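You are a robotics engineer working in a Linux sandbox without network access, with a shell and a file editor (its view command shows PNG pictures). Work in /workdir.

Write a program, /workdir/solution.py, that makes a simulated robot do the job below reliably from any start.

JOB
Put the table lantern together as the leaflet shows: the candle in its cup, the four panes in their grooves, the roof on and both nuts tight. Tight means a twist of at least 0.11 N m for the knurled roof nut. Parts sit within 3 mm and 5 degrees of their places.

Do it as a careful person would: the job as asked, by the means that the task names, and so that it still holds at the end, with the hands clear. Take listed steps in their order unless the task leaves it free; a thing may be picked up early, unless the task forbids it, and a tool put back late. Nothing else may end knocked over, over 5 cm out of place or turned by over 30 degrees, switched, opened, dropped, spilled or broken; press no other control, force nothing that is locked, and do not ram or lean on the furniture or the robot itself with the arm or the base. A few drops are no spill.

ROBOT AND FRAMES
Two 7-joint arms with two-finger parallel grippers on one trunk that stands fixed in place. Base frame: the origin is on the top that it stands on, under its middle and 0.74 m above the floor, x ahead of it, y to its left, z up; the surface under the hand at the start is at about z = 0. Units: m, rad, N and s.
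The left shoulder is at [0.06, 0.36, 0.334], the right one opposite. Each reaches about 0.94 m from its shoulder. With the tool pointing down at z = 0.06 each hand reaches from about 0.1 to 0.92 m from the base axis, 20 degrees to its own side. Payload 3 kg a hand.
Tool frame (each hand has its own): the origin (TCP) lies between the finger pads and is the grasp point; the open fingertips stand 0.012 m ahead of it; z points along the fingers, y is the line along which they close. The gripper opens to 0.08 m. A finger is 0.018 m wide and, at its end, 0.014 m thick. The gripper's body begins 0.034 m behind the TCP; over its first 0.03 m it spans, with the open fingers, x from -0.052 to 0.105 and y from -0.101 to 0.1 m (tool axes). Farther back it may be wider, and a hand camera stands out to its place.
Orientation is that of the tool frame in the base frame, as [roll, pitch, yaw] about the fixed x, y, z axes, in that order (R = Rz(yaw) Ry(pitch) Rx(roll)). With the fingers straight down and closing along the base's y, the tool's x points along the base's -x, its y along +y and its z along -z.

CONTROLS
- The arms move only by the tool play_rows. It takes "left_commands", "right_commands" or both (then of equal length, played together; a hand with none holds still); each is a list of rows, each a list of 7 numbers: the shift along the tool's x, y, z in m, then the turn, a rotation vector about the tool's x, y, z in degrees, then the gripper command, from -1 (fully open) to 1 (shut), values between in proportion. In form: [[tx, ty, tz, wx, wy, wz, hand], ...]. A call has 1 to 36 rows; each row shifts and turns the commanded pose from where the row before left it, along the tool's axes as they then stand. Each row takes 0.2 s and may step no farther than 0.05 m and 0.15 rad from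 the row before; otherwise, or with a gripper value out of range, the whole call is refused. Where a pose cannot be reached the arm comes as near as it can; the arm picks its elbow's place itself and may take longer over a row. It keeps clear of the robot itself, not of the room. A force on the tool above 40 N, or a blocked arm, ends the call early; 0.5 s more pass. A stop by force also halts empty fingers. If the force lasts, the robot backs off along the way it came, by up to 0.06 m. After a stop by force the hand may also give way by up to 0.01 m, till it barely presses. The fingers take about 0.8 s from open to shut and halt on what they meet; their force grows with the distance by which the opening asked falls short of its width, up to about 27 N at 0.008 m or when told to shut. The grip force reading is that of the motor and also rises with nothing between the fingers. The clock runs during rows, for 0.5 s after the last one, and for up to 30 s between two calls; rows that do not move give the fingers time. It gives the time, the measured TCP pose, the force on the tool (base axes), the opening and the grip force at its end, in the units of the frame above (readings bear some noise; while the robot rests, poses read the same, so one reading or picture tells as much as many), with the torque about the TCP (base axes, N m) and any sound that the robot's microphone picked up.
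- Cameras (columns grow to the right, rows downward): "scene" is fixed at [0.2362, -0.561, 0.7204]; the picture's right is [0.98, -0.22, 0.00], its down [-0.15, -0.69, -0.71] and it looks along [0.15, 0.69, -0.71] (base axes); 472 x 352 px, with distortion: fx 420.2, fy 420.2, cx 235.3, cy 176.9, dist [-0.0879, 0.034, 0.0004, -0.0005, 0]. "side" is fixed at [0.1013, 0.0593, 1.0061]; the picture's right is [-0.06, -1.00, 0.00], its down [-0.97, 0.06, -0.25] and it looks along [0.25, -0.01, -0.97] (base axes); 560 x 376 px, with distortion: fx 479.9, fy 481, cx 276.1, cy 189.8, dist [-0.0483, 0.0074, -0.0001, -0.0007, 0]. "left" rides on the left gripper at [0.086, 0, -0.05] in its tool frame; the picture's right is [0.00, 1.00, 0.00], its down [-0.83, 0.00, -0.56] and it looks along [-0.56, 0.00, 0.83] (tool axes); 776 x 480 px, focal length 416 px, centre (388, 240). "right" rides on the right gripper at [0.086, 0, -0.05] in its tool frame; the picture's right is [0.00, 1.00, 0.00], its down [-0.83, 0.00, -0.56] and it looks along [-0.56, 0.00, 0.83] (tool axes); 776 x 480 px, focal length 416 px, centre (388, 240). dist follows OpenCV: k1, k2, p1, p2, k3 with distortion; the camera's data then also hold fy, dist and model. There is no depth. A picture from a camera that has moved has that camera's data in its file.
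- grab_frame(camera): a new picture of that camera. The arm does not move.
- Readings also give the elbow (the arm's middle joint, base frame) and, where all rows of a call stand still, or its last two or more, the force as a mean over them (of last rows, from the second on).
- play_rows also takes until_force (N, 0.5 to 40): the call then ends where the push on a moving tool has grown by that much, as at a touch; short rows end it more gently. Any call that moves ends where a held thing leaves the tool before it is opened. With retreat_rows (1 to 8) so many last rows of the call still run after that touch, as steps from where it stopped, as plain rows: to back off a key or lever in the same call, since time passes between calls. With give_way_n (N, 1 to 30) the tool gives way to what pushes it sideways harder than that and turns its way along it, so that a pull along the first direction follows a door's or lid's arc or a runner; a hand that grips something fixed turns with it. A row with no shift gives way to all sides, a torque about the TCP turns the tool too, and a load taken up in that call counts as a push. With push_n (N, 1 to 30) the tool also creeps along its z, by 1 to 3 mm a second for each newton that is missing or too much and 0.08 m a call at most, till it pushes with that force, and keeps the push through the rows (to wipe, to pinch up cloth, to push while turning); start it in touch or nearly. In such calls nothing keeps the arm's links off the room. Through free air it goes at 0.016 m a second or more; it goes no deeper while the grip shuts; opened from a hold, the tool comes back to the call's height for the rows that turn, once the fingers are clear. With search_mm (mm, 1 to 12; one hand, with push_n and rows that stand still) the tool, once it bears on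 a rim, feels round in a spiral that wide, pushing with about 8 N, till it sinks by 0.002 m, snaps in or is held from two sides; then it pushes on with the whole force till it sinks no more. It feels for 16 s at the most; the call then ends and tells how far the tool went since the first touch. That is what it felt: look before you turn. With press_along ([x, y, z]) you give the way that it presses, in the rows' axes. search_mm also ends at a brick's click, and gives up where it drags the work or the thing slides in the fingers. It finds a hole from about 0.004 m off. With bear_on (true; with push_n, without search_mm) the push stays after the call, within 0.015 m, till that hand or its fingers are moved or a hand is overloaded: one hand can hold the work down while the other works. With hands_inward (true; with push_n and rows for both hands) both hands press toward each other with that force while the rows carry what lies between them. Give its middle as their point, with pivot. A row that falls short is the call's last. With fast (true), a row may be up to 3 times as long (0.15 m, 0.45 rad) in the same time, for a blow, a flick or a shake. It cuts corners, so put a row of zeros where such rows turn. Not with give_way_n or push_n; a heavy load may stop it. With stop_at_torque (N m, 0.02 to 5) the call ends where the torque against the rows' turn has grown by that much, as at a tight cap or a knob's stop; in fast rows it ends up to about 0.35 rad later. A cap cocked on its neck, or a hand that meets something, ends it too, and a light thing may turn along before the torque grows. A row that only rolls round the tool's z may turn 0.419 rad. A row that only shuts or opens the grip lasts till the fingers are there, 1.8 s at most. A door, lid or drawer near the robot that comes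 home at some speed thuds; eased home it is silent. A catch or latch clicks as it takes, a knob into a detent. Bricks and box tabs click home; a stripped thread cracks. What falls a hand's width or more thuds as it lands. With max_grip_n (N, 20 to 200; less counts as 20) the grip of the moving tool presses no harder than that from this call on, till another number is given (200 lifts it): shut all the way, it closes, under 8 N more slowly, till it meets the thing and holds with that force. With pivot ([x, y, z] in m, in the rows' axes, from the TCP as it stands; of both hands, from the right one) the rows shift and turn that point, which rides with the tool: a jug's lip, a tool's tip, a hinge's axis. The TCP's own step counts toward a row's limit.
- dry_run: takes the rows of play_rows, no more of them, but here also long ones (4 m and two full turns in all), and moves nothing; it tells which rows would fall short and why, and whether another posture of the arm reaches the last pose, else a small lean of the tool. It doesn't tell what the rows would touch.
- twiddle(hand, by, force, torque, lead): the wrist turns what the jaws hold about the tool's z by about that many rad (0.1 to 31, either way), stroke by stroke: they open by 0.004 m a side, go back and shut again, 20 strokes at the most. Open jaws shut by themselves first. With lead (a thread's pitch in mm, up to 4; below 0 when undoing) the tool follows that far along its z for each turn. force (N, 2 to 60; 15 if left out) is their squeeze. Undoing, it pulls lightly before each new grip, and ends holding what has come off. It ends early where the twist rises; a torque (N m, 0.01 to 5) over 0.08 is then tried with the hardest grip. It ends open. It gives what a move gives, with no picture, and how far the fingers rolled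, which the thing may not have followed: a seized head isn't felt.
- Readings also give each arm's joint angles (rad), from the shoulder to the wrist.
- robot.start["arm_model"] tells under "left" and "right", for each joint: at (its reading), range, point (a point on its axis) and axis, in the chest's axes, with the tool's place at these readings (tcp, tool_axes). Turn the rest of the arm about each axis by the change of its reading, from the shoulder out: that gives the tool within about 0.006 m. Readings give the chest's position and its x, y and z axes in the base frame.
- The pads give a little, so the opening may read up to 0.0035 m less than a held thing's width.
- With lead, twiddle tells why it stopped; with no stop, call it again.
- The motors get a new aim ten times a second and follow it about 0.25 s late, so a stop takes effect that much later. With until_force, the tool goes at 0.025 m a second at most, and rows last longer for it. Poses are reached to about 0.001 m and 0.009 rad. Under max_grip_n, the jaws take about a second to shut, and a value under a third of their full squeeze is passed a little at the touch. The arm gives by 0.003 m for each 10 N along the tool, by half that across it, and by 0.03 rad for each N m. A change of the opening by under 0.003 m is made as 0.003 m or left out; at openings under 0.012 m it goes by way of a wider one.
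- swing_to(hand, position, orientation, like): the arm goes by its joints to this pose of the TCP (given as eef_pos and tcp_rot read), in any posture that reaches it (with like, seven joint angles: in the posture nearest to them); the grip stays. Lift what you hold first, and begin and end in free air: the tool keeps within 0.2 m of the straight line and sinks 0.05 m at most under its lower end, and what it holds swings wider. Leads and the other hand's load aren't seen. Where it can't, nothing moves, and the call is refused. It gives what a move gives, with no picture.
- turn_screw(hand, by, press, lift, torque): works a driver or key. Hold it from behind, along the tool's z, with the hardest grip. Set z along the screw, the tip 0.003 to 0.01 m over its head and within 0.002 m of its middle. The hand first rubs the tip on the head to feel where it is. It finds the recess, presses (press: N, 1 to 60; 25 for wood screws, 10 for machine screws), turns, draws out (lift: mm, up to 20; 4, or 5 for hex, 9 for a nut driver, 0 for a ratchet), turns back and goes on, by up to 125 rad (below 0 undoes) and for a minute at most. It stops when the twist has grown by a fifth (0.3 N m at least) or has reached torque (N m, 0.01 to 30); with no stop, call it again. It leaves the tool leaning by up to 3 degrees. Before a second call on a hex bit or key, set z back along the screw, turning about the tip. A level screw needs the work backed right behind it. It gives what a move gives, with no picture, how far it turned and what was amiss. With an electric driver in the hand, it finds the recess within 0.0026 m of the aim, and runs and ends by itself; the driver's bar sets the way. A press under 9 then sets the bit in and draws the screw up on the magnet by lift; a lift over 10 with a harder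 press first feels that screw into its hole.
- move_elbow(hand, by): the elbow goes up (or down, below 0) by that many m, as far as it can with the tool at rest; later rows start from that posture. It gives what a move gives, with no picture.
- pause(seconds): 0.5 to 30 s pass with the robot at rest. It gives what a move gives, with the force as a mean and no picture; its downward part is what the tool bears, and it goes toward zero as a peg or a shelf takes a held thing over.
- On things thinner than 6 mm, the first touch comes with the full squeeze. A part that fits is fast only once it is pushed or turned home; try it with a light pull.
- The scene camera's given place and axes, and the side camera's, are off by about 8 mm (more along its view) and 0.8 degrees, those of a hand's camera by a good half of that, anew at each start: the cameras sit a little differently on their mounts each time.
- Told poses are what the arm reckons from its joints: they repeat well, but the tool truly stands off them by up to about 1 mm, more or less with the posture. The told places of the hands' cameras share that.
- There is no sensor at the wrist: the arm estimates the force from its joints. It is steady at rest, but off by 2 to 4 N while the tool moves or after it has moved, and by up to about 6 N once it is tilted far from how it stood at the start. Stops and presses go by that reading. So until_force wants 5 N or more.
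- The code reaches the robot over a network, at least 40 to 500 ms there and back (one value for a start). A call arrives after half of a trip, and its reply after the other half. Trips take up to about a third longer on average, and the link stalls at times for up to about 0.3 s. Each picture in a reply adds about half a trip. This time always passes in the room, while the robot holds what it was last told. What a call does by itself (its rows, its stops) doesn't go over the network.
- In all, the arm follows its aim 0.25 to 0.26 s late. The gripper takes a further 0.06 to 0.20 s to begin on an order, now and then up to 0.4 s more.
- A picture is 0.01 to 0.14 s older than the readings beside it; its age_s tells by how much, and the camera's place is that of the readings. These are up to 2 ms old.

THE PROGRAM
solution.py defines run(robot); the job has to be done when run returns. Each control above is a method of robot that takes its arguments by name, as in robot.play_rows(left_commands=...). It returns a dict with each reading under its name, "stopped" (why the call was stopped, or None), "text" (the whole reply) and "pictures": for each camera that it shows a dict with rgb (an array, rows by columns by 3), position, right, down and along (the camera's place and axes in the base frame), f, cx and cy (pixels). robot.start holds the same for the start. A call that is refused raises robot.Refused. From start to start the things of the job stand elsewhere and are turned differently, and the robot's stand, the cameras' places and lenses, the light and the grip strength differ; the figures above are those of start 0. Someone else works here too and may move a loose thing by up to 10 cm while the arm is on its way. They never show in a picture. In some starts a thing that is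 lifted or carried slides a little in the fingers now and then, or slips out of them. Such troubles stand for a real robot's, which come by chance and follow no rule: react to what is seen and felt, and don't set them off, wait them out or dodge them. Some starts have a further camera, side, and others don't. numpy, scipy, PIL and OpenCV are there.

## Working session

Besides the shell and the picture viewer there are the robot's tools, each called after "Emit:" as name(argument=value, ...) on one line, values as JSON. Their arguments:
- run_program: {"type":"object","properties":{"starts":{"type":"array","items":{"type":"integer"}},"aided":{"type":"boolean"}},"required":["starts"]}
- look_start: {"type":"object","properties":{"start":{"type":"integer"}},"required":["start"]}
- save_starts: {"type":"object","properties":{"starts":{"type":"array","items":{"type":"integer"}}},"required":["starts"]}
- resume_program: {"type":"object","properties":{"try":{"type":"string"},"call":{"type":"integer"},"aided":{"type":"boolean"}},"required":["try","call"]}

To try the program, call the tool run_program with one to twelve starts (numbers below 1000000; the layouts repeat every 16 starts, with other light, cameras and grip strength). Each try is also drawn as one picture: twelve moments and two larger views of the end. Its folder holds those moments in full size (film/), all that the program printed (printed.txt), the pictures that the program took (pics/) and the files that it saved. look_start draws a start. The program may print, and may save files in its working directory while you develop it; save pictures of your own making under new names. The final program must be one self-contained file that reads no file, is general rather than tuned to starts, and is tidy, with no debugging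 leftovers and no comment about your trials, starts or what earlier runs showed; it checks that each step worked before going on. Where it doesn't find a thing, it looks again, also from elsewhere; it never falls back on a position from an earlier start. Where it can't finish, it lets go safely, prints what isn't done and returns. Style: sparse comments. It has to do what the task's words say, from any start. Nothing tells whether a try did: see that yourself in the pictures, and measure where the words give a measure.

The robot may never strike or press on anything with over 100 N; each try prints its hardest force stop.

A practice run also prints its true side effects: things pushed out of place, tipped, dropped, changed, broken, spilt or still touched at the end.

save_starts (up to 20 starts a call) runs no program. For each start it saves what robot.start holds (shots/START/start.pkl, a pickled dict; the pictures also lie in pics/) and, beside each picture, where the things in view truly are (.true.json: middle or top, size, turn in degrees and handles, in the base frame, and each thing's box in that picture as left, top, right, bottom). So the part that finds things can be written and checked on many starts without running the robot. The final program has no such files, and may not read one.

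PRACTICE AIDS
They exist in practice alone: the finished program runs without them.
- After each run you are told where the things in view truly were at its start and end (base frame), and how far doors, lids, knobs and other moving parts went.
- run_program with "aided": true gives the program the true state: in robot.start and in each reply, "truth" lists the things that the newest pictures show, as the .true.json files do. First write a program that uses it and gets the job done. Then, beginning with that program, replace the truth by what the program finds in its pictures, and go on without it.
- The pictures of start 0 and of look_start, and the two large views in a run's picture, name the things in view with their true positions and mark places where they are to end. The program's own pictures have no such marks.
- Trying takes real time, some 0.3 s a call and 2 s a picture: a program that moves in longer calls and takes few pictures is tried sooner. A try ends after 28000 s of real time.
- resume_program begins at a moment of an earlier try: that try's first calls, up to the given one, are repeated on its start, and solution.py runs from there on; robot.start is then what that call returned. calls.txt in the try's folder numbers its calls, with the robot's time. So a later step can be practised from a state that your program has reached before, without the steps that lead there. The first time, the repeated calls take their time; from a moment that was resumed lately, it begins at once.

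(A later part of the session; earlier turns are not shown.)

```bash
cd /workdir && ls && ls dev runs && cat build.sh && cat runs/006_start6/debug.txt | head -100 && wc -l dev/*.py
```

```text
__pycache__
build.sh
dev
my
pics
runs
shots
solution.py
start0
dev:
base.py
d2.py
d3.py
d4.py
debug.py
dims.py
lib.py
p0_head.py
p1_shapes.py
p2_vision.py
p4_arm.py
p6_job.py
t1.py
t2.py
t3.py

runs:
002_start0
003_start0
004_start0
004_start11
005_start6
006_start6
#!/bin/bash
cd /workdir; cat dev/p[0-9]*.py "$@" > solution.py; python3 -m py_compile solution.py
   [1 1.7] play_rows left  p [553.6  85.3 400.3] r [ 0.03 -0.11 -0.09] F [-1.4 -0.7  0.2] M [0.2, -0.19, 0.04] open 0.0799 0.0 q [ 0.52  0.01 -0.01  1.88  0.    1.25  0.51] 
   [2 4.0] swing_to left  p [360.1 389.6 750.3] r [ 0.03 -0.17 -0.03] F [ 0.7 -0.9 -0.4] M [0.11, -0.03, 0.13] open 0.0799 0.0 q [-0.09 -0.38 -0.01  1.3  -0.    2.22 -0.1 ] 
   [3 5.4] play_rows right  p [ 382.1 -342.2  400.3] r [-0.03 -0.    0.03] F [-1.5  0.  -1.1] M [-0.03, -0.02, -0.13] open 0.0799 0.0 q [ 0.01 -0.76  0.04  2.57  0.03  1.33  0.03] 
   [4 8.3] swing_to right  p [ 360.2 -390.2  749.9] r [ 0.09 -0.11 -0.03] F [ 0.7 -0.7 -1.5] M [0.02, 0.07, 0.0] open 0.0799 0.1 q [-0.09 -0.38 -0.    1.3   0.    2.22 -0.1 ] 
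   [5 10.7] swing_to left  p [258.  121.3 459.2] r [ 0.23 36.33  0.15] F [ 0.4 -0.4  0.5] M [-0.08, 0.06, -0.05] open 0.0799 0.1 q [ 0.65 -0.47 -0.03  2.22  0.36  1.91  0.66] 
   pic 0 call 6 left run/survey/overview
   [7 12.5] swing_to left  p [327.6 121.7 531.5] r [ 0.22 26.07 -0.14] F [ 0.4 -0.4  0.1] M [0.04, 0.02, -0.13] open 0.0799 0.0 q [ 0.62 -0.36 -0.04  1.91  0.25  1.97  0.64] 
   pic 1 call 8 left run/survey/overview
   [9 17.2] swing_to left  p [ 337.2 -165.   299.8] r [0.08 0.12 7.08] F [0.5 0.4 0.8] M [0.05, -0.02, 0.18] open 0.0799 0.1 q [ 1.06  0.17  0.03  1.94 -0.01  1.04  1.21] 
   [10 18.4] play_rows left  p [ 337.3 -165.5  220.3] r [0.03 0.12 7.08] F [-0.1 -0.2  2.8] M [-0.1, -0.13, 0.12] open 0.0799 0.0 q [ 1.05  0.27  0.04  2.02 -0.01  0.85  1.22] 
   pic 2 call 11 left run/survey/calibrate
   [12 21.5] play_rows left  p [ 337.  -165.5  220.1] r [  0.15   0.04 -73.09] F [-0.4 -0.3 -0.1] M [0.05, -0.1, 0.05] open 0.0799 0.1 q [ 0.88  0.27  0.22  2.02 -0.08  0.86 -0.14] 
   pic 3 call 13 left run/survey/calibrate
   [14 24.5] play_rows left  p [ 337.5 -165.   219.8] r [   0.12    0.16 -152.9 ] F [-0.2 -0.9  0. ] M [0.25, -0.16, 0.17] open 0.0799 0.0 q [ 0.74  0.28  0.36  2.02 -0.13  0.86 -1.5 ] 
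   pic 4 call 15 left run/survey/calibrate
   [16 27.1] play_rows left  p [ 337.5 -165.8  220.3] r [  0.14  -0.07 147.11] F [0.1 0.1 1.3] M [0.0, -0.13, 0.02] open 0.0799 0.0 q [ 0.6   0.3   0.51  2.02 -0.19  0.87 -2.5 ] 
   pic 5 call 17 left run/survey/calibrate
   [18 28.7] play_rows left  p [ 336.6 -164.9  300.5] r [ -0.01  -0.03 147.11] F [ 0.2 -0.5 -0.9] M [0.09, -0.07, -0.13] open 0.0799 0.1 q [ 0.57  0.19  0.55  1.94 -0.11  1.04 -2.55] 
calibrated left [ 336.85 -165.57   -0.  ] 96.88073207606162 0.9202350965575147 [ 87.28  -2.23 -53.51]
   [19 35.7] swing_to left  p [359.9 390.3 750.1] r [-0.03 -0.11 -0.21] F [-0.4 -0.6  1.4] M [0.16, -0.24, 0.02] open 0.0799 0.0 q [-0.09 -0.38 -0.    1.3  -0.    2.22 -0.1 ] 
   [20 38.1] swing_to right  p [ 258.7 -120.1  457.9] r [-0.17 36.21 -0.02] F [ 1.  -0.7 -1.9] M [0.19, 0.14, -0.17] open 0.0799 0.1 q [ 0.65 -0.47 -0.02  2.22  0.36  1.91  0.66] 
   pic 6 call 21 right run/survey/overview
   [22 39.9] swing_to right  p [ 329.1 -119.9  530.5] r [-0.18 26.41 -0.04] F [-0.2 -2.2 -1.6] M [0.2, 0.12, -0.3] open 0.0799 0.1 q [ 0.62 -0.35 -0.04  1.9   0.25  1.97  0.64] 
   pic 7 call 23 right run/survey/overview
   [24 44.1] swing_to right  p [ 333.1 -169.   300. ] r [ 0.04 -0.11  7.08] F [ 1.1 -0.5 -0.4] M [0.06, 0.18, -0.11] open 0.0799 0.1 q [ 0.59 -0.65  0.02  2.77  0.02  1.02  0.47] 
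   [25 45.4] play_rows right  p [ 333.5 -168.6  219.9] r [ 0.04 -0.11  6.97] F [-1.3 -0.4  0. ] M [0.08, -0.13, -0.09] open 0.0799 0.1 q [ 0.58 -0.49  0.04  2.88  0.02  0.75  0.47] 
   pic 8 call 26 right run/survey/calibrate
   [27 48.4] play_rows right  p [ 333.  -168.7  219.4] r [ 0.07  0.07 87.3 ] F [-0.6 -1.6 -0.9] M [0.15, 0.01, 0.03] open 0.0799 0.0 q [ 0.84 -0.51 -0.26  2.88 -0.18  0.76 -0.78] 
   pic 9 call 28 right run/survey/calibrate
   [29 51.4] play_rows right  p [ 333.5 -168.6  219.6] r [  0.16  -0.07 167.28] F [-1.1 -0.4 -0.7] M [0.09, -0.01, -0.09] open 0.0799 0.1 q [ 1.07 -0.55 -0.53  2.87 -0.37  0.8  -2.04] 
   pic 10 call 30 right run/survey/calibrate
   [31 54.0] play_rows right  p [ 333.1 -168.6  219.5] r [  -0.1     0.24 -132.62] F [ 0.  -1.6 -1.1] M [0.12, -0.01, -0.01] open 0.0799 0.1 q [ 1.27 -0.62 -0.74  2.86 -0.55  0.85 -2.96] 
   pic 11 call 32 right run/survey/calibrate
   [33 55.6] play_rows right  p [ 332.7 -169.1  300.5] r [   0.15    0.19 -132.9 ] F [ 0.9  0.2 -2.4] M [-0.08, 0.08, -0.13] open 0.0799 0.1 q [ 1.27 -0.8  -0.63  2.74 -0.48  1.13 -2.95] 
calibrated right [ 336.03 -165.55   -0.  ] 96.92312422270817 0.9155446756425949 [ 85.94  -0.93 -51.26]
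   [34 61.0] swing_to right  p [155.2 -89.7 360.4] r [  7.73  -2.03 149.75] F [ 1.2 -1.1 -0.5] M [0.19, 0.06, -0.05] open 0.0799 0.1 q [ 1.19 -0.9  -0.02  2.76  0.09  1.27 -1.46] 
   pic 12 call 35 right _run_code/<module>/run
   [36 62.9] swing_to right  p [134.    0.5 326.7] r [  -9.07   -0.34 -179.53] F [-0.8 -1.8 -0.4] M [0.26, -0.11, 0.04] open 0.0799 0.1 q [ 1.34 -0.54 -0.02  2.61  0.1   1.1  -1.86] 
   pic 13 call 37 right _run_code/<module>/run
   [38 64.5] swing_to right  p [125.6  46.1 326. ] r [  -8.11   -1.16 -159.54] F [ 0.1 -3.   0.4] M [0.36, -0.14, 0.02] open 0.0799 0.1 q [ 1.42 -0.38 -0.04  2.48  0.08  1.1  -2.15] 
   pic 14 call 39 right _run_code/<module>/run
   [40 66.1] swing_to right  p [200.5  -0.3 299.9] r [ -0.18  -0.14 179.77] F [-0.7 -0.5 -0.8] M [0.03, -0.05, 0.04] open 0.0799 0.0 q [ 1.19 -0.46  0.01  2.63  0.    0.97 -1.94] 
   [41 67.0] swing_to right  p [200.1   0.  299.9] r [   0.36    0.05 -180.  ] F [-0.7 -0.4 -0.8] M [0.03, -0.05, 0.03] open 0.0799 0.1 q [ 1.2  -0.46  0.01  2.62 -0.    0.97 -1.94] 
right 180 0.0799999999999999 right hand would fall short: row 3 (row 3: the arm would meet the robot's body; short by 0.034 m and 0.0 rad; no clear posture reaches the last pose from here; it does with the tool turned by [-0.192, 0.192, 0.0] rad about the base axes)
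   [42 74.4] swing_to right  p [200.1  -0.2 299.7] r [-0.25  0.11 89.87] F [ 0.3 -0.1 -1.2] M [0.14, 0.07, 0.03] open 0.0799 0.0 q [ 1.16 -0.46  0.04  2.62  0.02  0.98 -0.39] 
right 90 0.12999999999999995 right hand would fall short: row 3 (row 3: the arm would meet the robot's body; short by 0.038 m and 0.0 rad; no clear posture reaches the last pose from here; it does with the tool turned by [-0.192, 0.192, 0.0] rad about the base axes)
   [43 79.8] swing_to right  p [ 359.7 -389.9  750. ] r [-0.21 -0.    0.09] F [ 0.3 -0.7 -2.6] M [0.05, 0.03, -0.09] open 0.0799 0.1 q [-0.09 -0.38 -0.    1.3  -0.01  2.22 -0.1 ] 
   [44 83.2] swing_to left  p [199.7   0.3 299.7] r [ -0.36  -0.14 179.83] F [-0.8  0.8  1.4] M [0.01, -0.12, 0.17] open 0.0799 0.1 q [ 1.19 -0.46  0.01  2.63  0.    0.98 -1.95] 
   [45 84.2] swing_to left  p [199.9   0.3 299.9] r [ -0.36  -0.14 179.89] F [-0.8  0.8  1.3] M [0.01, -0.13, 0.17] open 0.0799 0.1 q [ 1.19 -0.46  0.01  2.62  0.    0.98 -1.95] 
left 180 0.0799999999999999 left hand would fall short: row 3 (row 3: the arm would meet the robot's body; short by 0.034 m and 0.0 rad; no clear posture reaches the last pose from here; it does with the tool turned by [-0.192, 0.192, 0.0] rad about the base axes)
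   [46 91.8] swing_to left  p [199.7   0.2 300.5] r [ -0.07   0.07 -89.99] F [-0.5  0.   0.9] M [-0.01, -0.02, -0.11] open 0.0799 0.0 q [ 1.17 -0.46  0.03  2.62  0.02  0.98 -0.38] 
left -90 0.12999999999999995 left hand would fall short: row 3 (row 3: the arm would meet the robot's body; short by 0.038 m and 0.0 rad; no clear posture reaches the last pose from here; it does with the tool turned by [0.0, 0.262, 0.0] rad about the base axes)
   [47 97.5] swing_to left  p [359.9 390.1 749.9] r [-0.09 -0.    0.03] F [ 0.6 -0.2 -0.4] M [-0.09, 0.05, 0.02] open 0.0799 0.0 q [-0.09 -0.38 -0.01  1.3   0.    2.22 -0.1 ] 
   [48 100.8] swing_to right  p [ 299.7 -250.   349.9] r [-0.07 -0.07 90.1 ] F [ 1.  -1.4  1.1] M [0.15, 0.09, 0.03] open 0.0799 0.0 q [ 0.44 -0.98 -0.01  2.82 -0.01  1.3  -1.14] 
   [49 103.6] swing_to left  p [301.2 -49.4 560.3] r [-24.19 -24.41 -87.75] F [-0.4  1.4 -0.3] M [0.07, -0.22, -0.02] open 0.0799 0.1 q [ 1.05 -0.51 -0.09  2.16  0.29  1.06 -0.69] 
   pic 15 call 50 left _run_code/<module>/run
   50 dev/base.py
   11 dev/d2.py
   18 dev/d3.py
   43 dev/d4.py
   44 dev/debug.py
   50 dev/dims.py
   50 dev/lib.py
   65 dev/p0_head.py
  113 dev/p1_shapes.py
  247 dev/p2_vision.py
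  172 dev/p4_arm.py
   62 dev/p6_job.py
   21 dev/t1.py
   15 dev/t2.py
   23 dev/t3.py
  984 total
```

```bash
cd /workdir && cat dev/p0_head.py dev/p1_shapes.py
```

```text
"""Assemble the table lantern: cup, candle, four panes, roof, two nuts."""
import itertools
from dataclasses import dataclass, field

import cv2
import numpy as np
from scipy import ndimage
from scipy.spatial.transform import Rotation

MM = 1e-3
DEG = np.pi / 180
HANDS = ("left", "right")


# ---------------------------------------------------------------- geometry

def pose(p=(0, 0, 0), R=None):
    T = np.eye(4)
    T[:3, 3] = p
    if R is not None:
        T[:3, :3] = R
    return T


def rot(v):
    return Rotation.from_rotvec(v).as_matrix()


def rotvec(R):
    return Rotation.from_matrix(R[:3, :3]).as_rotvec()


def flat(x, y, yaw=0.0, z=0.0):
    return pose((x, y, z), rot((0, 0, yaw)))


def twist(d):
    return pose(d[:3], rot(d[3:]))


def inv(T):
    return pose(-T[:3, :3].T @ T[:3, 3], T[:3, :3].T)


def apply(T, P):
    return np.asarray(P) @ T[:3, :3].T + T[:3, 3]


def heading(T):
    return np.arctan2(T[1, 0], T[0, 0])


def wrap(a, period=2 * np.pi):
    return (a + period / 2) % period - period / 2


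def norm(v):
    return np.linalg.norm(v, axis=-1)


def gap(A, B):
    """Distance and angle between two poses."""
    return norm(A[:3, 3] - B[:3, 3]), norm(rotvec(inv(A) @ B))


# ------------------------------------------------------------------ shapes

UNKNOWN, BLACK, BRASS, AMBER, WAX, WOOD = range(1, 7)
# Per material: the mix of balanced red, green and blue that is high on it, the level that
# this mix exceeds there, and the least step at its border.
TELLS = np.array([[0, 0, 0], [0, 0, 0], [-0.5, -0.5, 0], [0.6, 0.4, -1], [1, -0.3, -0.7],
                  [-0.6, -0.4, 1.3], [1, -0.7, -0.3]])
LEVEL = np.array([0, 0, -0.55, 0.15, 0.15, 0.2, 0.08])
CONTRAST = np.array([0, 0, 0.1, 0.08, 0.06, 0.05, 0.04])


def box(stuff, x, y, z):
    lo, hi = np.sort([x, y, z], axis=1).T
    return stuff, False, (lo + hi) / 2, (hi - lo) / 2


def cylinder(stuff, radius, z, x=0.0, y=0.0):
    return stuff, True, (x, y, (z[0] + z[1]) / 2), (radius, radius, (z[1] - z[0]) / 2)


def span(half):
    return -half, half


class Shape:
    """Boxes and upright cylinders in a thing's own frame."""

    def __init__(self, *solids):
        self.stuff, self.round, self.centre, self.half = (np.array(a) for a in zip(*solids))

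    def cast(self, eye, d):
        """Ray parameter at which each ray enters each solid."""
        o = (eye - self.centre) / self.half
        d = d[:, None] / self.half
        d[np.abs(d) < 1e-9] = 1e-9
        mid, reach = -o / d, 1 / np.abs(d)
        a = d[..., 0] ** 2 + d[..., 1] ** 2
        b = (o[:, 0] * d[..., 0] + o[:, 1] * d[..., 1]) / a
        disc = b * b - (o[:, 0] ** 2 + o[:, 1] ** 2 - 1) / a
        mid[:, self.round, :2] = -b[:, self.round, None]
        reach[:, self.round, :2] = (np.sign(disc) * np.sqrt(np.abs(disc)))[:, self.round, None]
        enter, leave = (mid - reach).max(2), (mid + reach).min(2)
        return np.where((enter < leave) & (enter > 0), enter, np.inf)

    def edges(self, eye, step):
        """Points on all edges and contours: their solid, place within it and direction."""
        parts = []
        for i, (centre, half) in enumerate(zip(self.centre, self.half)):
            if self.stuff[i] == UNKNOWN:
                continue
            if self.round[i]:
                a = np.linspace(0, 2 * np.pi, max(16, int(9 * half[0] / step)), endpoint=False)
                c, s = np.cos(a), np.sin(a)
                parts += [(i, np.column_stack([c, s, z + 0 * a]), np.column_stack([-s, c, 0 * a]))
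                          for z in (-1, 1)]
                e = eye[:2] - centre[:2]
                a = np.arctan2(e[1], e[0]) + np.arccos(min(1, half[0] / norm(e))) * np.array([1, -1])
                lines = [(2, (np.cos(t), np.sin(t))) for t in a]
            else:
                lines = itertools.product(range(3), itertools.product((-1, 1), repeat=2))
            for axis, corner in lines:
                n = int(np.ceil(2 * half[axis] / step))
                unit = np.insert(np.tile(np.array(corner, float), (n, 1)), axis,
                                 (np.arange(n) * 2 + 1) / n - 1, axis=1)
                parts.append((i, unit, np.tile(np.eye(3)[axis], (n, 1))))
        return (np.concatenate([np.full(len(u), i) for i, u, _ in parts]),
                np.vstack([p[1] for p in parts]), np.vstack([p[2] for p in parts]))


def finger_shape(opening):
    y = opening / 2
    return Shape(*(solid for s in (-1, 1) for solid in (
        box(UNKNOWN, span(0.011), (s * (y - 0.0015), s * (y + 0.017)), (-0.012, 0.0135)),
        box(UNKNOWN, span(0.0135), (s * (y + 0.004), s * (y + 0.03)), (-0.04, -0.003)))))


FLOOR, POST_TOP, STUD_TOP, STUD, GROOVE = 0.018, 0.1387, 0.152, 0.0542, 0.052
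CUP_HEIGHT, CUP_FLOOR, CANDLE_HEIGHT, NUT_HEIGHT = 0.026, 0.003, 0.078, 0.014
PANE_WIDTH, PANE_HEIGHT, SLOT_FLOOR = 0.097, 0.119, 0.005
SLOTS = (-0.06, -0.02, 0.02, 0.06)
ROOF_PLATE, ROOF_HEIGHT = 0.003, 0.052


def frame_solids():
    yield box(BLACK, span(0.064), span(0.064), (0, FLOOR))
    core, near, inner, outer = (49.9, 59.1), (45.3, 49.9), (45.3, 49.2), (54.6, 59.1)
    for sx, sy in itertools.product((-MM, MM), repeat=2):
        for x, y in ((core, core), (near, outer), (outer, near), (inner, inner)):
            yield box(BLACK, np.multiply(x, sx), np.multiply(y, sy), (FLOOR, POST_TOP))
    for s in (-STUD, STUD):
        yield cylinder(BRASS, 0.00295, (POST_TOP, STUD_TOP - 0.0008), s, s)


FRAME = Shape(*frame_solids())
CUP = Shape(cylinder(BRASS, 0.0219, (0.0007, CUP_HEIGHT + 0.0004)))
CANDLE = Shape(cylinder(WAX, 0.018, (0, CANDLE_HEIGHT)))
PANE = Shape(box(AMBER, span(PANE_WIDTH / 2), span(0.0015), (0, PANE_HEIGHT)))
ROOF = Shape(box(BLACK, span(0.0661), span(0.0661), (0, ROOF_PLATE)),
             cylinder(UNKNOWN, 0.038, (0, 0.018)), cylinder(UNKNOWN, 0.028, (0, 0.028)),
             cylinder(UNKNOWN, 0.017, (0, ROOF_HEIGHT + 0.001)))
NUT = Shape(cylinder(BRASS, 0.0098, (0.0006, NUT_HEIGHT)))
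RACK = Shape(box(WOOD, span(0.062), span(0.078), (0, 0.025)),
             *(box(UNKNOWN, span(0.05), (y - 0.005, y + 0.005), (0, 0.125)) for y in SLOTS))
LEAFLET = Shape(*(box(UNKNOWN, span(0.21), (0.64 * z - 0.097, 0.097), (z, z + 0.0265))
                  for z in np.arange(10) * 0.0265))
MAST = Shape(cylinder(UNKNOWN, 0.053, (0, 0.05)), box(UNKNOWN, (-0.12, 0.05), span(0.024), (0, 0.105)),
             box(UNKNOWN, (-0.12, -0.02), span(0.024), (0, 0.6)))
ARM_BASES = Shape(*(solid for s in (-1, 1) for solid in (
    box(UNKNOWN, (-0.1, 0.1), (0.255 * s, 0.45 * s), (0, 0.08)),
    cylinder(UNKNOWN, 0.085, (0, 0.42), 0.06, 0.36 * s))))
ROBOT = [(MAST, np.eye(4)), (ARM_BASES, np.eye(4))]
```

```bash
cd /workdir && cat dev/p2_vision.py
```

```text
# ------------------------------------------------------------------ vision

class Shot:
    """A hand camera's picture, with the tool pose and the opening it was taken at."""

    def __init__(self, hand, picture, tool, opening, mounts, table=None):
        self.hand, self.tool, self.opening, self.mounts = hand, tool, opening, mounts
        self.f, self.centre = picture["f"], np.array([picture["cx"], picture["cy"]]) - 0.5
        rgb = np.asarray(picture["rgb"], np.float32)
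        self.size = np.array(rgb.shape[1::-1])
        self.table = table_colour(rgb) if table is None else table
        self.rgb = cv2.GaussianBlur(rgb / self.table, (0, 0), 0.6)

    @property
    def camera(self):
        return self.tool @ self.mounts[self.hand]

    def project(self, P):
        C = apply(inv(self.camera), P)
        return self.f * C[..., :2] / np.maximum(C[..., 2:], 1e-3) + self.centre

    def rays(self, uv):
        d = np.concatenate([(uv - self.centre) / self.f, np.ones_like(uv[..., :1])], -1)
        return d @ self.camera[:3, :3].T

    def on_plane(self, uv, z):
        d, eye = self.rays(np.asarray(uv, float)), self.camera[:3, 3]
        return eye + d * ((z - eye[2]) / d[..., 2:])

    def inside(self, uv, margin=0):
        return np.all((uv >= margin) & (uv <= self.size - 1 - margin), axis=-1)

    def sample(self, uv, image=None):
        grid = uv.reshape(-1, uv.shape[-2], 2).astype(np.float32)
        image = self.rgb if image is None else image
        out = cv2.remap(image, grid, None, cv2.INTER_LINEAR, borderMode=cv2.BORDER_REPLICATE)
        return out.reshape(uv.shape[:-1] + image.shape[2:])

    def hits(self, uv, bodies):
        """Depth and material of what each pixel shows, among the bodies and the fingers."""
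        d = self.rays(uv)
        depth, stuff = np.full(len(d), np.inf), np.zeros(len(d), int)
        for shape, T in [*bodies, (finger_shape(self.opening), self.tool)]:
            t = shape.cast(apply(inv(T), self.camera[:3, 3]), d @ T[:3, :3])
            k, t = t.argmin(1), t.min(1)
            nearer = t < depth
            depth[nearer], stuff[nearer] = t[nearer], shape.stuff[k[nearer]]
        return depth, stuff


def table_colour(rgb):
    """Median colour of the light wood, by which pictures are balanced."""
    px = rgb[::6, ::6].reshape(-1, 3) + 1
    r, g, b = px.T
    wood = (g > 45) & (g / r > 0.72) & (g / r < 1.03) & (b / g > 0.55) & (b / g < 0.93)
    return np.median(px[wood] if wood.sum() > 50 else px, axis=0)


def outline(shot, shape, T, others, step):
    """Points of the shape that the shot should show on a border between two materials."""
    eye = apply(inv(T), shot.camera[:3, 3])
    index, unit, along = shape.edges(eye, step * norm(eye - shape.centre.mean(0)) / shot.f)
    P = shape.centre[index] + shape.half[index] * unit
    W = apply(T, P)
    uv = shot.project(W)
    depth = apply(inv(shot.camera), W)[:, 2]
    tangent = shot.project(W + 1e-4 * along @ T[:3, :3].T) - uv
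    keep = shot.inside(uv, 5) & (depth > 0.02) & (norm(tangent) * depth > 0.1e-4 * shot.f)
    index, unit, P, uv, depth, tangent = (a[keep] for a in (index, unit, P, uv, depth, tangent))
    normal = tangent[:, ::-1] * (1, -1) / norm(tangent)[:, None]
    own = shape.stuff[index]
    bodies = [(shape, T), *others]
    (d0, s0), (d1, s1) = (shot.hits(uv + k * normal, bodies) for k in (-0.7, 0.7))
    flip = s1 == own
    normal[flip] *= -1
    d_in, s_in = np.where(flip, d1, d0), np.where(flip, s1, s0)
    d_out, s_out = np.where(flip, d0, d1), np.where(flip, s0, s1)
    s_far = shot.hits(uv + 3.5 * normal, bodies)[1]
    keep = ((s_in == own) & (s_out != own) & (s_far == s_out) & (s_out != UNKNOWN)
            & (d_in > depth - 0.006) & (d_out > depth - 0.003))
    return dict(index=index[keep], unit=unit[keep], P=P[keep], uv=uv[keep],
                normal=normal[keep], own=own[keep], behind=s_out[keep])


def find_edges(shot, pts, reach):
    """Offset of the picture's edge from each outline point along its normal; NaN for none."""
    if not len(pts["uv"]):
        return np.zeros(0)
    s = np.arange(-reach - 2.5, reach + 2.6, 0.5)
    n = pts["normal"][:, None]
    line = pts["uv"][:, None] + s[:, None] * n
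    side = n[..., ::-1] * (1, -1)
    rgb = sum(shot.sample(line + k * side) for k in (-1.2, 0, 1.2)) / 3
    value = np.einsum("nsc,nc->ns", rgb, TELLS[pts["own"]])
    drop = value[:, :-4] - value[:, 4:]
    s = s[2:-2]
    peak = (drop[:, 1:-1] >= drop[:, :-2]) & (drop[:, 1:-1] > drop[:, 2:])
    within = value[:, :-6] > LEVEL[pts["own"], None]
    score = np.where(peak & within, np.minimum(drop[:, 1:-1], 0.45), 0)
    k = (score * np.exp(-0.5 * (s[1:-1] / reach) ** 2)).argmax(1)
    i = np.arange(len(k))
    a, b, c = drop[i, k], drop[i, k + 1], drop[i, k + 2]
    offset = s[k + 1] + 0.25 * (a - c) / np.minimum(a - 2 * b + c, -1e-6)
    return np.where(score[i, k] > CONTRAST[pts["own"]], offset, np.nan)


def slopes(shot, W, normal):
    """How an outline point's offset changes with a twist of the camera, in its own axes."""
    C = apply(inv(shot.camera), W)
    g = np.column_stack([normal, -(normal * C[:, :2]).sum(1) / C[:, 2]]) * shot.f / C[:, 2:]
    return np.hstack([g, np.cross(C, g)])


def adjoint(T):
    R, p = T[:3, :3], T[:3, 3]
    return np.block([[R, np.cross(p, R.T).T], [np.zeros((3, 3)), R]])


STANDING = (0.05, 0.05, 1e-5, 1e-5, 1e-5, 0.3)


def fit(shots, shape, T, freedom=STANDING, others=(), reach=8, mount=False):
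    """Move the shape, within its freedom, onto the pictures' edges; with mount, the camera too.

    Returns the pose and the share of its outline that lies on an edge.
    """
    prior = np.r_[freedom, [0.005] * 3 + [0.012] * 3 if mount else [1e-7] * 6] ** -2
    moved, good, count = np.zeros(12), 0, 0
    for r in [reach, *np.geomspace(reach, 2, 5), 2]:
        H, g, good, count = np.diag(prior), -prior * moved, 0, 0
        for shot in shots:
            pts = outline(shot, shape, T, others, 5)
            offset = find_edges(shot, pts, r)
            seen = ~np.isnan(offset)
            G = slopes(shot, apply(T, pts["P"][seen]), pts["normal"][seen])
            J = np.hstack([G @ adjoint(inv(shot.camera) @ T), -G])
            e = offset[seen]
            w = 1 / (1 + (e / (0.4 * r)) ** 2) ** 2 / (0.5 * r) ** 2
            H, g = H + J.T @ (J * w[:, None]), g + J.T @ (w * e)
            good, count = good + (np.abs(e) < 1.3).sum(), count + len(offset)
        step = np.linalg.solve(H, g)
        moved += step
        T = T @ twist(step[:6])
        if mount:
            shots[0].mounts[shots[0].hand] = shots[0].mounts[shots[0].hand] @ twist(step[6:])
    return T, good / max(count, 15)


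def ramp(x, a, b):
    return np.clip((x - a) / (b - a), 0, 1)


def likeness(shot, stuff):
    """Per pixel, from 0 to 1: how much it looks like the material."""
    r, g, b = shot.rgb.transpose(2, 0, 1) + 0.02
    if stuff == BLACK:
        return ramp(r + g, 1.0, 0.7) * ramp(b / r, 0.55, 0.8)
    if stuff == WAX:
        return ramp(b / (r + g), 0.53, 0.58) * ramp(g, 0.6, 0.85)
    if stuff == BRASS:
        return ramp(b / r, 0.72, 0.56) * ramp(g / r, 0.55, 0.72) * ramp(r, 0.3, 0.5)
    return ramp(g / r, 0.88, 0.76) * ramp(r, 0.3, 0.5) * ramp(b / r, 0.85, 0.7)


def unhidden(shot, others):
    """Quarter-size mask of the pixels that show neither the fingers nor the other bodies."""
    w, h = shot.size // 4
    pixels = np.stack(np.meshgrid(np.arange(w), np.arange(h)), -1).reshape(-1, 2) * 4 + 1.5
    hidden = np.isfinite(shot.hits(pixels, others)[0]).reshape(h, w)
    return (~ndimage.binary_dilation(hidden)).astype(np.float32)


def seen_as(shots, masks, stuff, P):
    """Likeness at points (rows by columns by 3), averaged over the shots that show them."""
    total, count = np.zeros(P.shape[:2], np.float32), np.zeros(P.shape[:2], np.float32)
    for shot, mask in zip(shots, masks):
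        uv = shot.project(P)
        shown = shot.inside(uv) * shot.sample((uv - 1.5) / 4, mask)
        total += shown * shot.sample(uv, likeness(shot, stuff))
        count += shown
    return total / np.maximum(count, 0.5)


def disc(stuff, z, inner, outer):
    return [(stuff, z, 1, lambda u, v: np.hypot(u, v) < inner),
            (stuff, z, -1, lambda u, v: np.abs(np.hypot(u, v) - outer) < 0.004)]


def slab(stuff, z, a, b):
    return [(stuff, z, 1, lambda u, v: np.abs(np.maximum(abs(u) - a, abs(v) - b) + 0.012) < 0.009),
            (stuff, z, -1, lambda u, v: np.abs(np.maximum(abs(u) - a, abs(v) - b) - 0.012) < 0.006)]


def posts(u, v):
    return (np.abs(abs(u) - 0.052) < 0.006) & (np.abs(abs(v) - 0.052) < 0.006)


def strip(z, weight, shift=0.0):
    return WAX, z, weight, lambda u, v: (abs(u) < 0.205) & (np.abs(v + 0.095 - 0.64 * z - shift) < 0.007)


@dataclass
class Kind:
    """A sort of thing: its shape, its look in level slices, and the turn after which it repeats."""
    name: str
    shape: Shape
    slices: list
    period: float = 0.0


KINDS = {k.name: k for k in (
    Kind("frame", FRAME, slab(BLACK, 0.015, 0.064, 0.064) + [(BLACK, 0.125, 0.5, posts)], np.pi / 2),
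    Kind("roof", ROOF, slab(BLACK, 0.003, 0.066, 0.066), np.pi / 2),
    Kind("rack", RACK, slab(WOOD, 0.022, 0.062, 0.078), np.pi),
    Kind("cup", CUP, disc(BRASS, 0.015, 0.02, 0.034)),
    Kind("candle", CANDLE, disc(WAX, CANDLE_HEIGHT, 0.016, 0.026)),
    Kind("nut", NUT, disc(BRASS, 0.009, 0.009, 0.02)),
    Kind("leaflet", LEAFLET, [strip(0.008, 0.6), strip(0.008, -0.8, -0.018), strip(0.07, 0.2),
                              strip(0.14, 0.2)], 2 * np.pi))}


def candidates(shots, kind, others, centre=(0.35, 0.0), radius=0.65, count=5):
    """Poses on the table where the slices fit best, with their scores."""
    cell = 0.006 if kind.name == "leaflet" else 0.003 if kind.period else 0.002
    half = 0.24 if kind.name == "leaflet" else 0.12 if kind.period else 0.04
    ticks = np.arange(-int((radius + half) / cell), int((radius + half) / cell) + 1) * cell
    X, Y = np.meshgrid(centre[0] + ticks, centre[1] + ticks)
    masks = [unhidden(shot, others) for shot in shots]
    maps = {key: seen_as(shots, masks, key[0], np.stack([X, Y, np.full_like(X, key[1])], -1))
            for key in {s[:2] for s in kind.slices}}
    x, y = np.meshgrid(*[np.arange(-int(half / cell), int(half / cell) + 1) * cell] * 2)
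    best, turn = np.full(X.shape, -9.0), np.zeros(X.shape)
    for yaw in np.arange(0, kind.period + 1e-9, 3 * DEG):
        u, v = x * np.cos(yaw) + y * np.sin(yaw), y * np.cos(yaw) - x * np.sin(yaw)
        kernels = {key: np.zeros(x.shape, np.float32) for key in maps}
        for stuff, z, weight, region in kind.slices:
            kernels[stuff, z] += weight * region(u, v) / region(u, v).sum()
        score = sum(cv2.filter2D(maps[key], -1, kernels[key]) for key in maps)
        turn[score > best] = yaw
        best = np.maximum(best, score)
    best[np.hypot(X - centre[0], Y - centre[1]) > radius] = -9
    peaks = np.argwhere((best == ndimage.maximum_filter(best, int(half / 2 / cell) * 2 + 1))
                        & (best > 0.25))
    peaks = sorted(map(tuple, peaks), key=lambda p: -best[p])[:count]
    return [(flat(X[p], Y[p], turn[p]), best[p]) for p in peaks]
```

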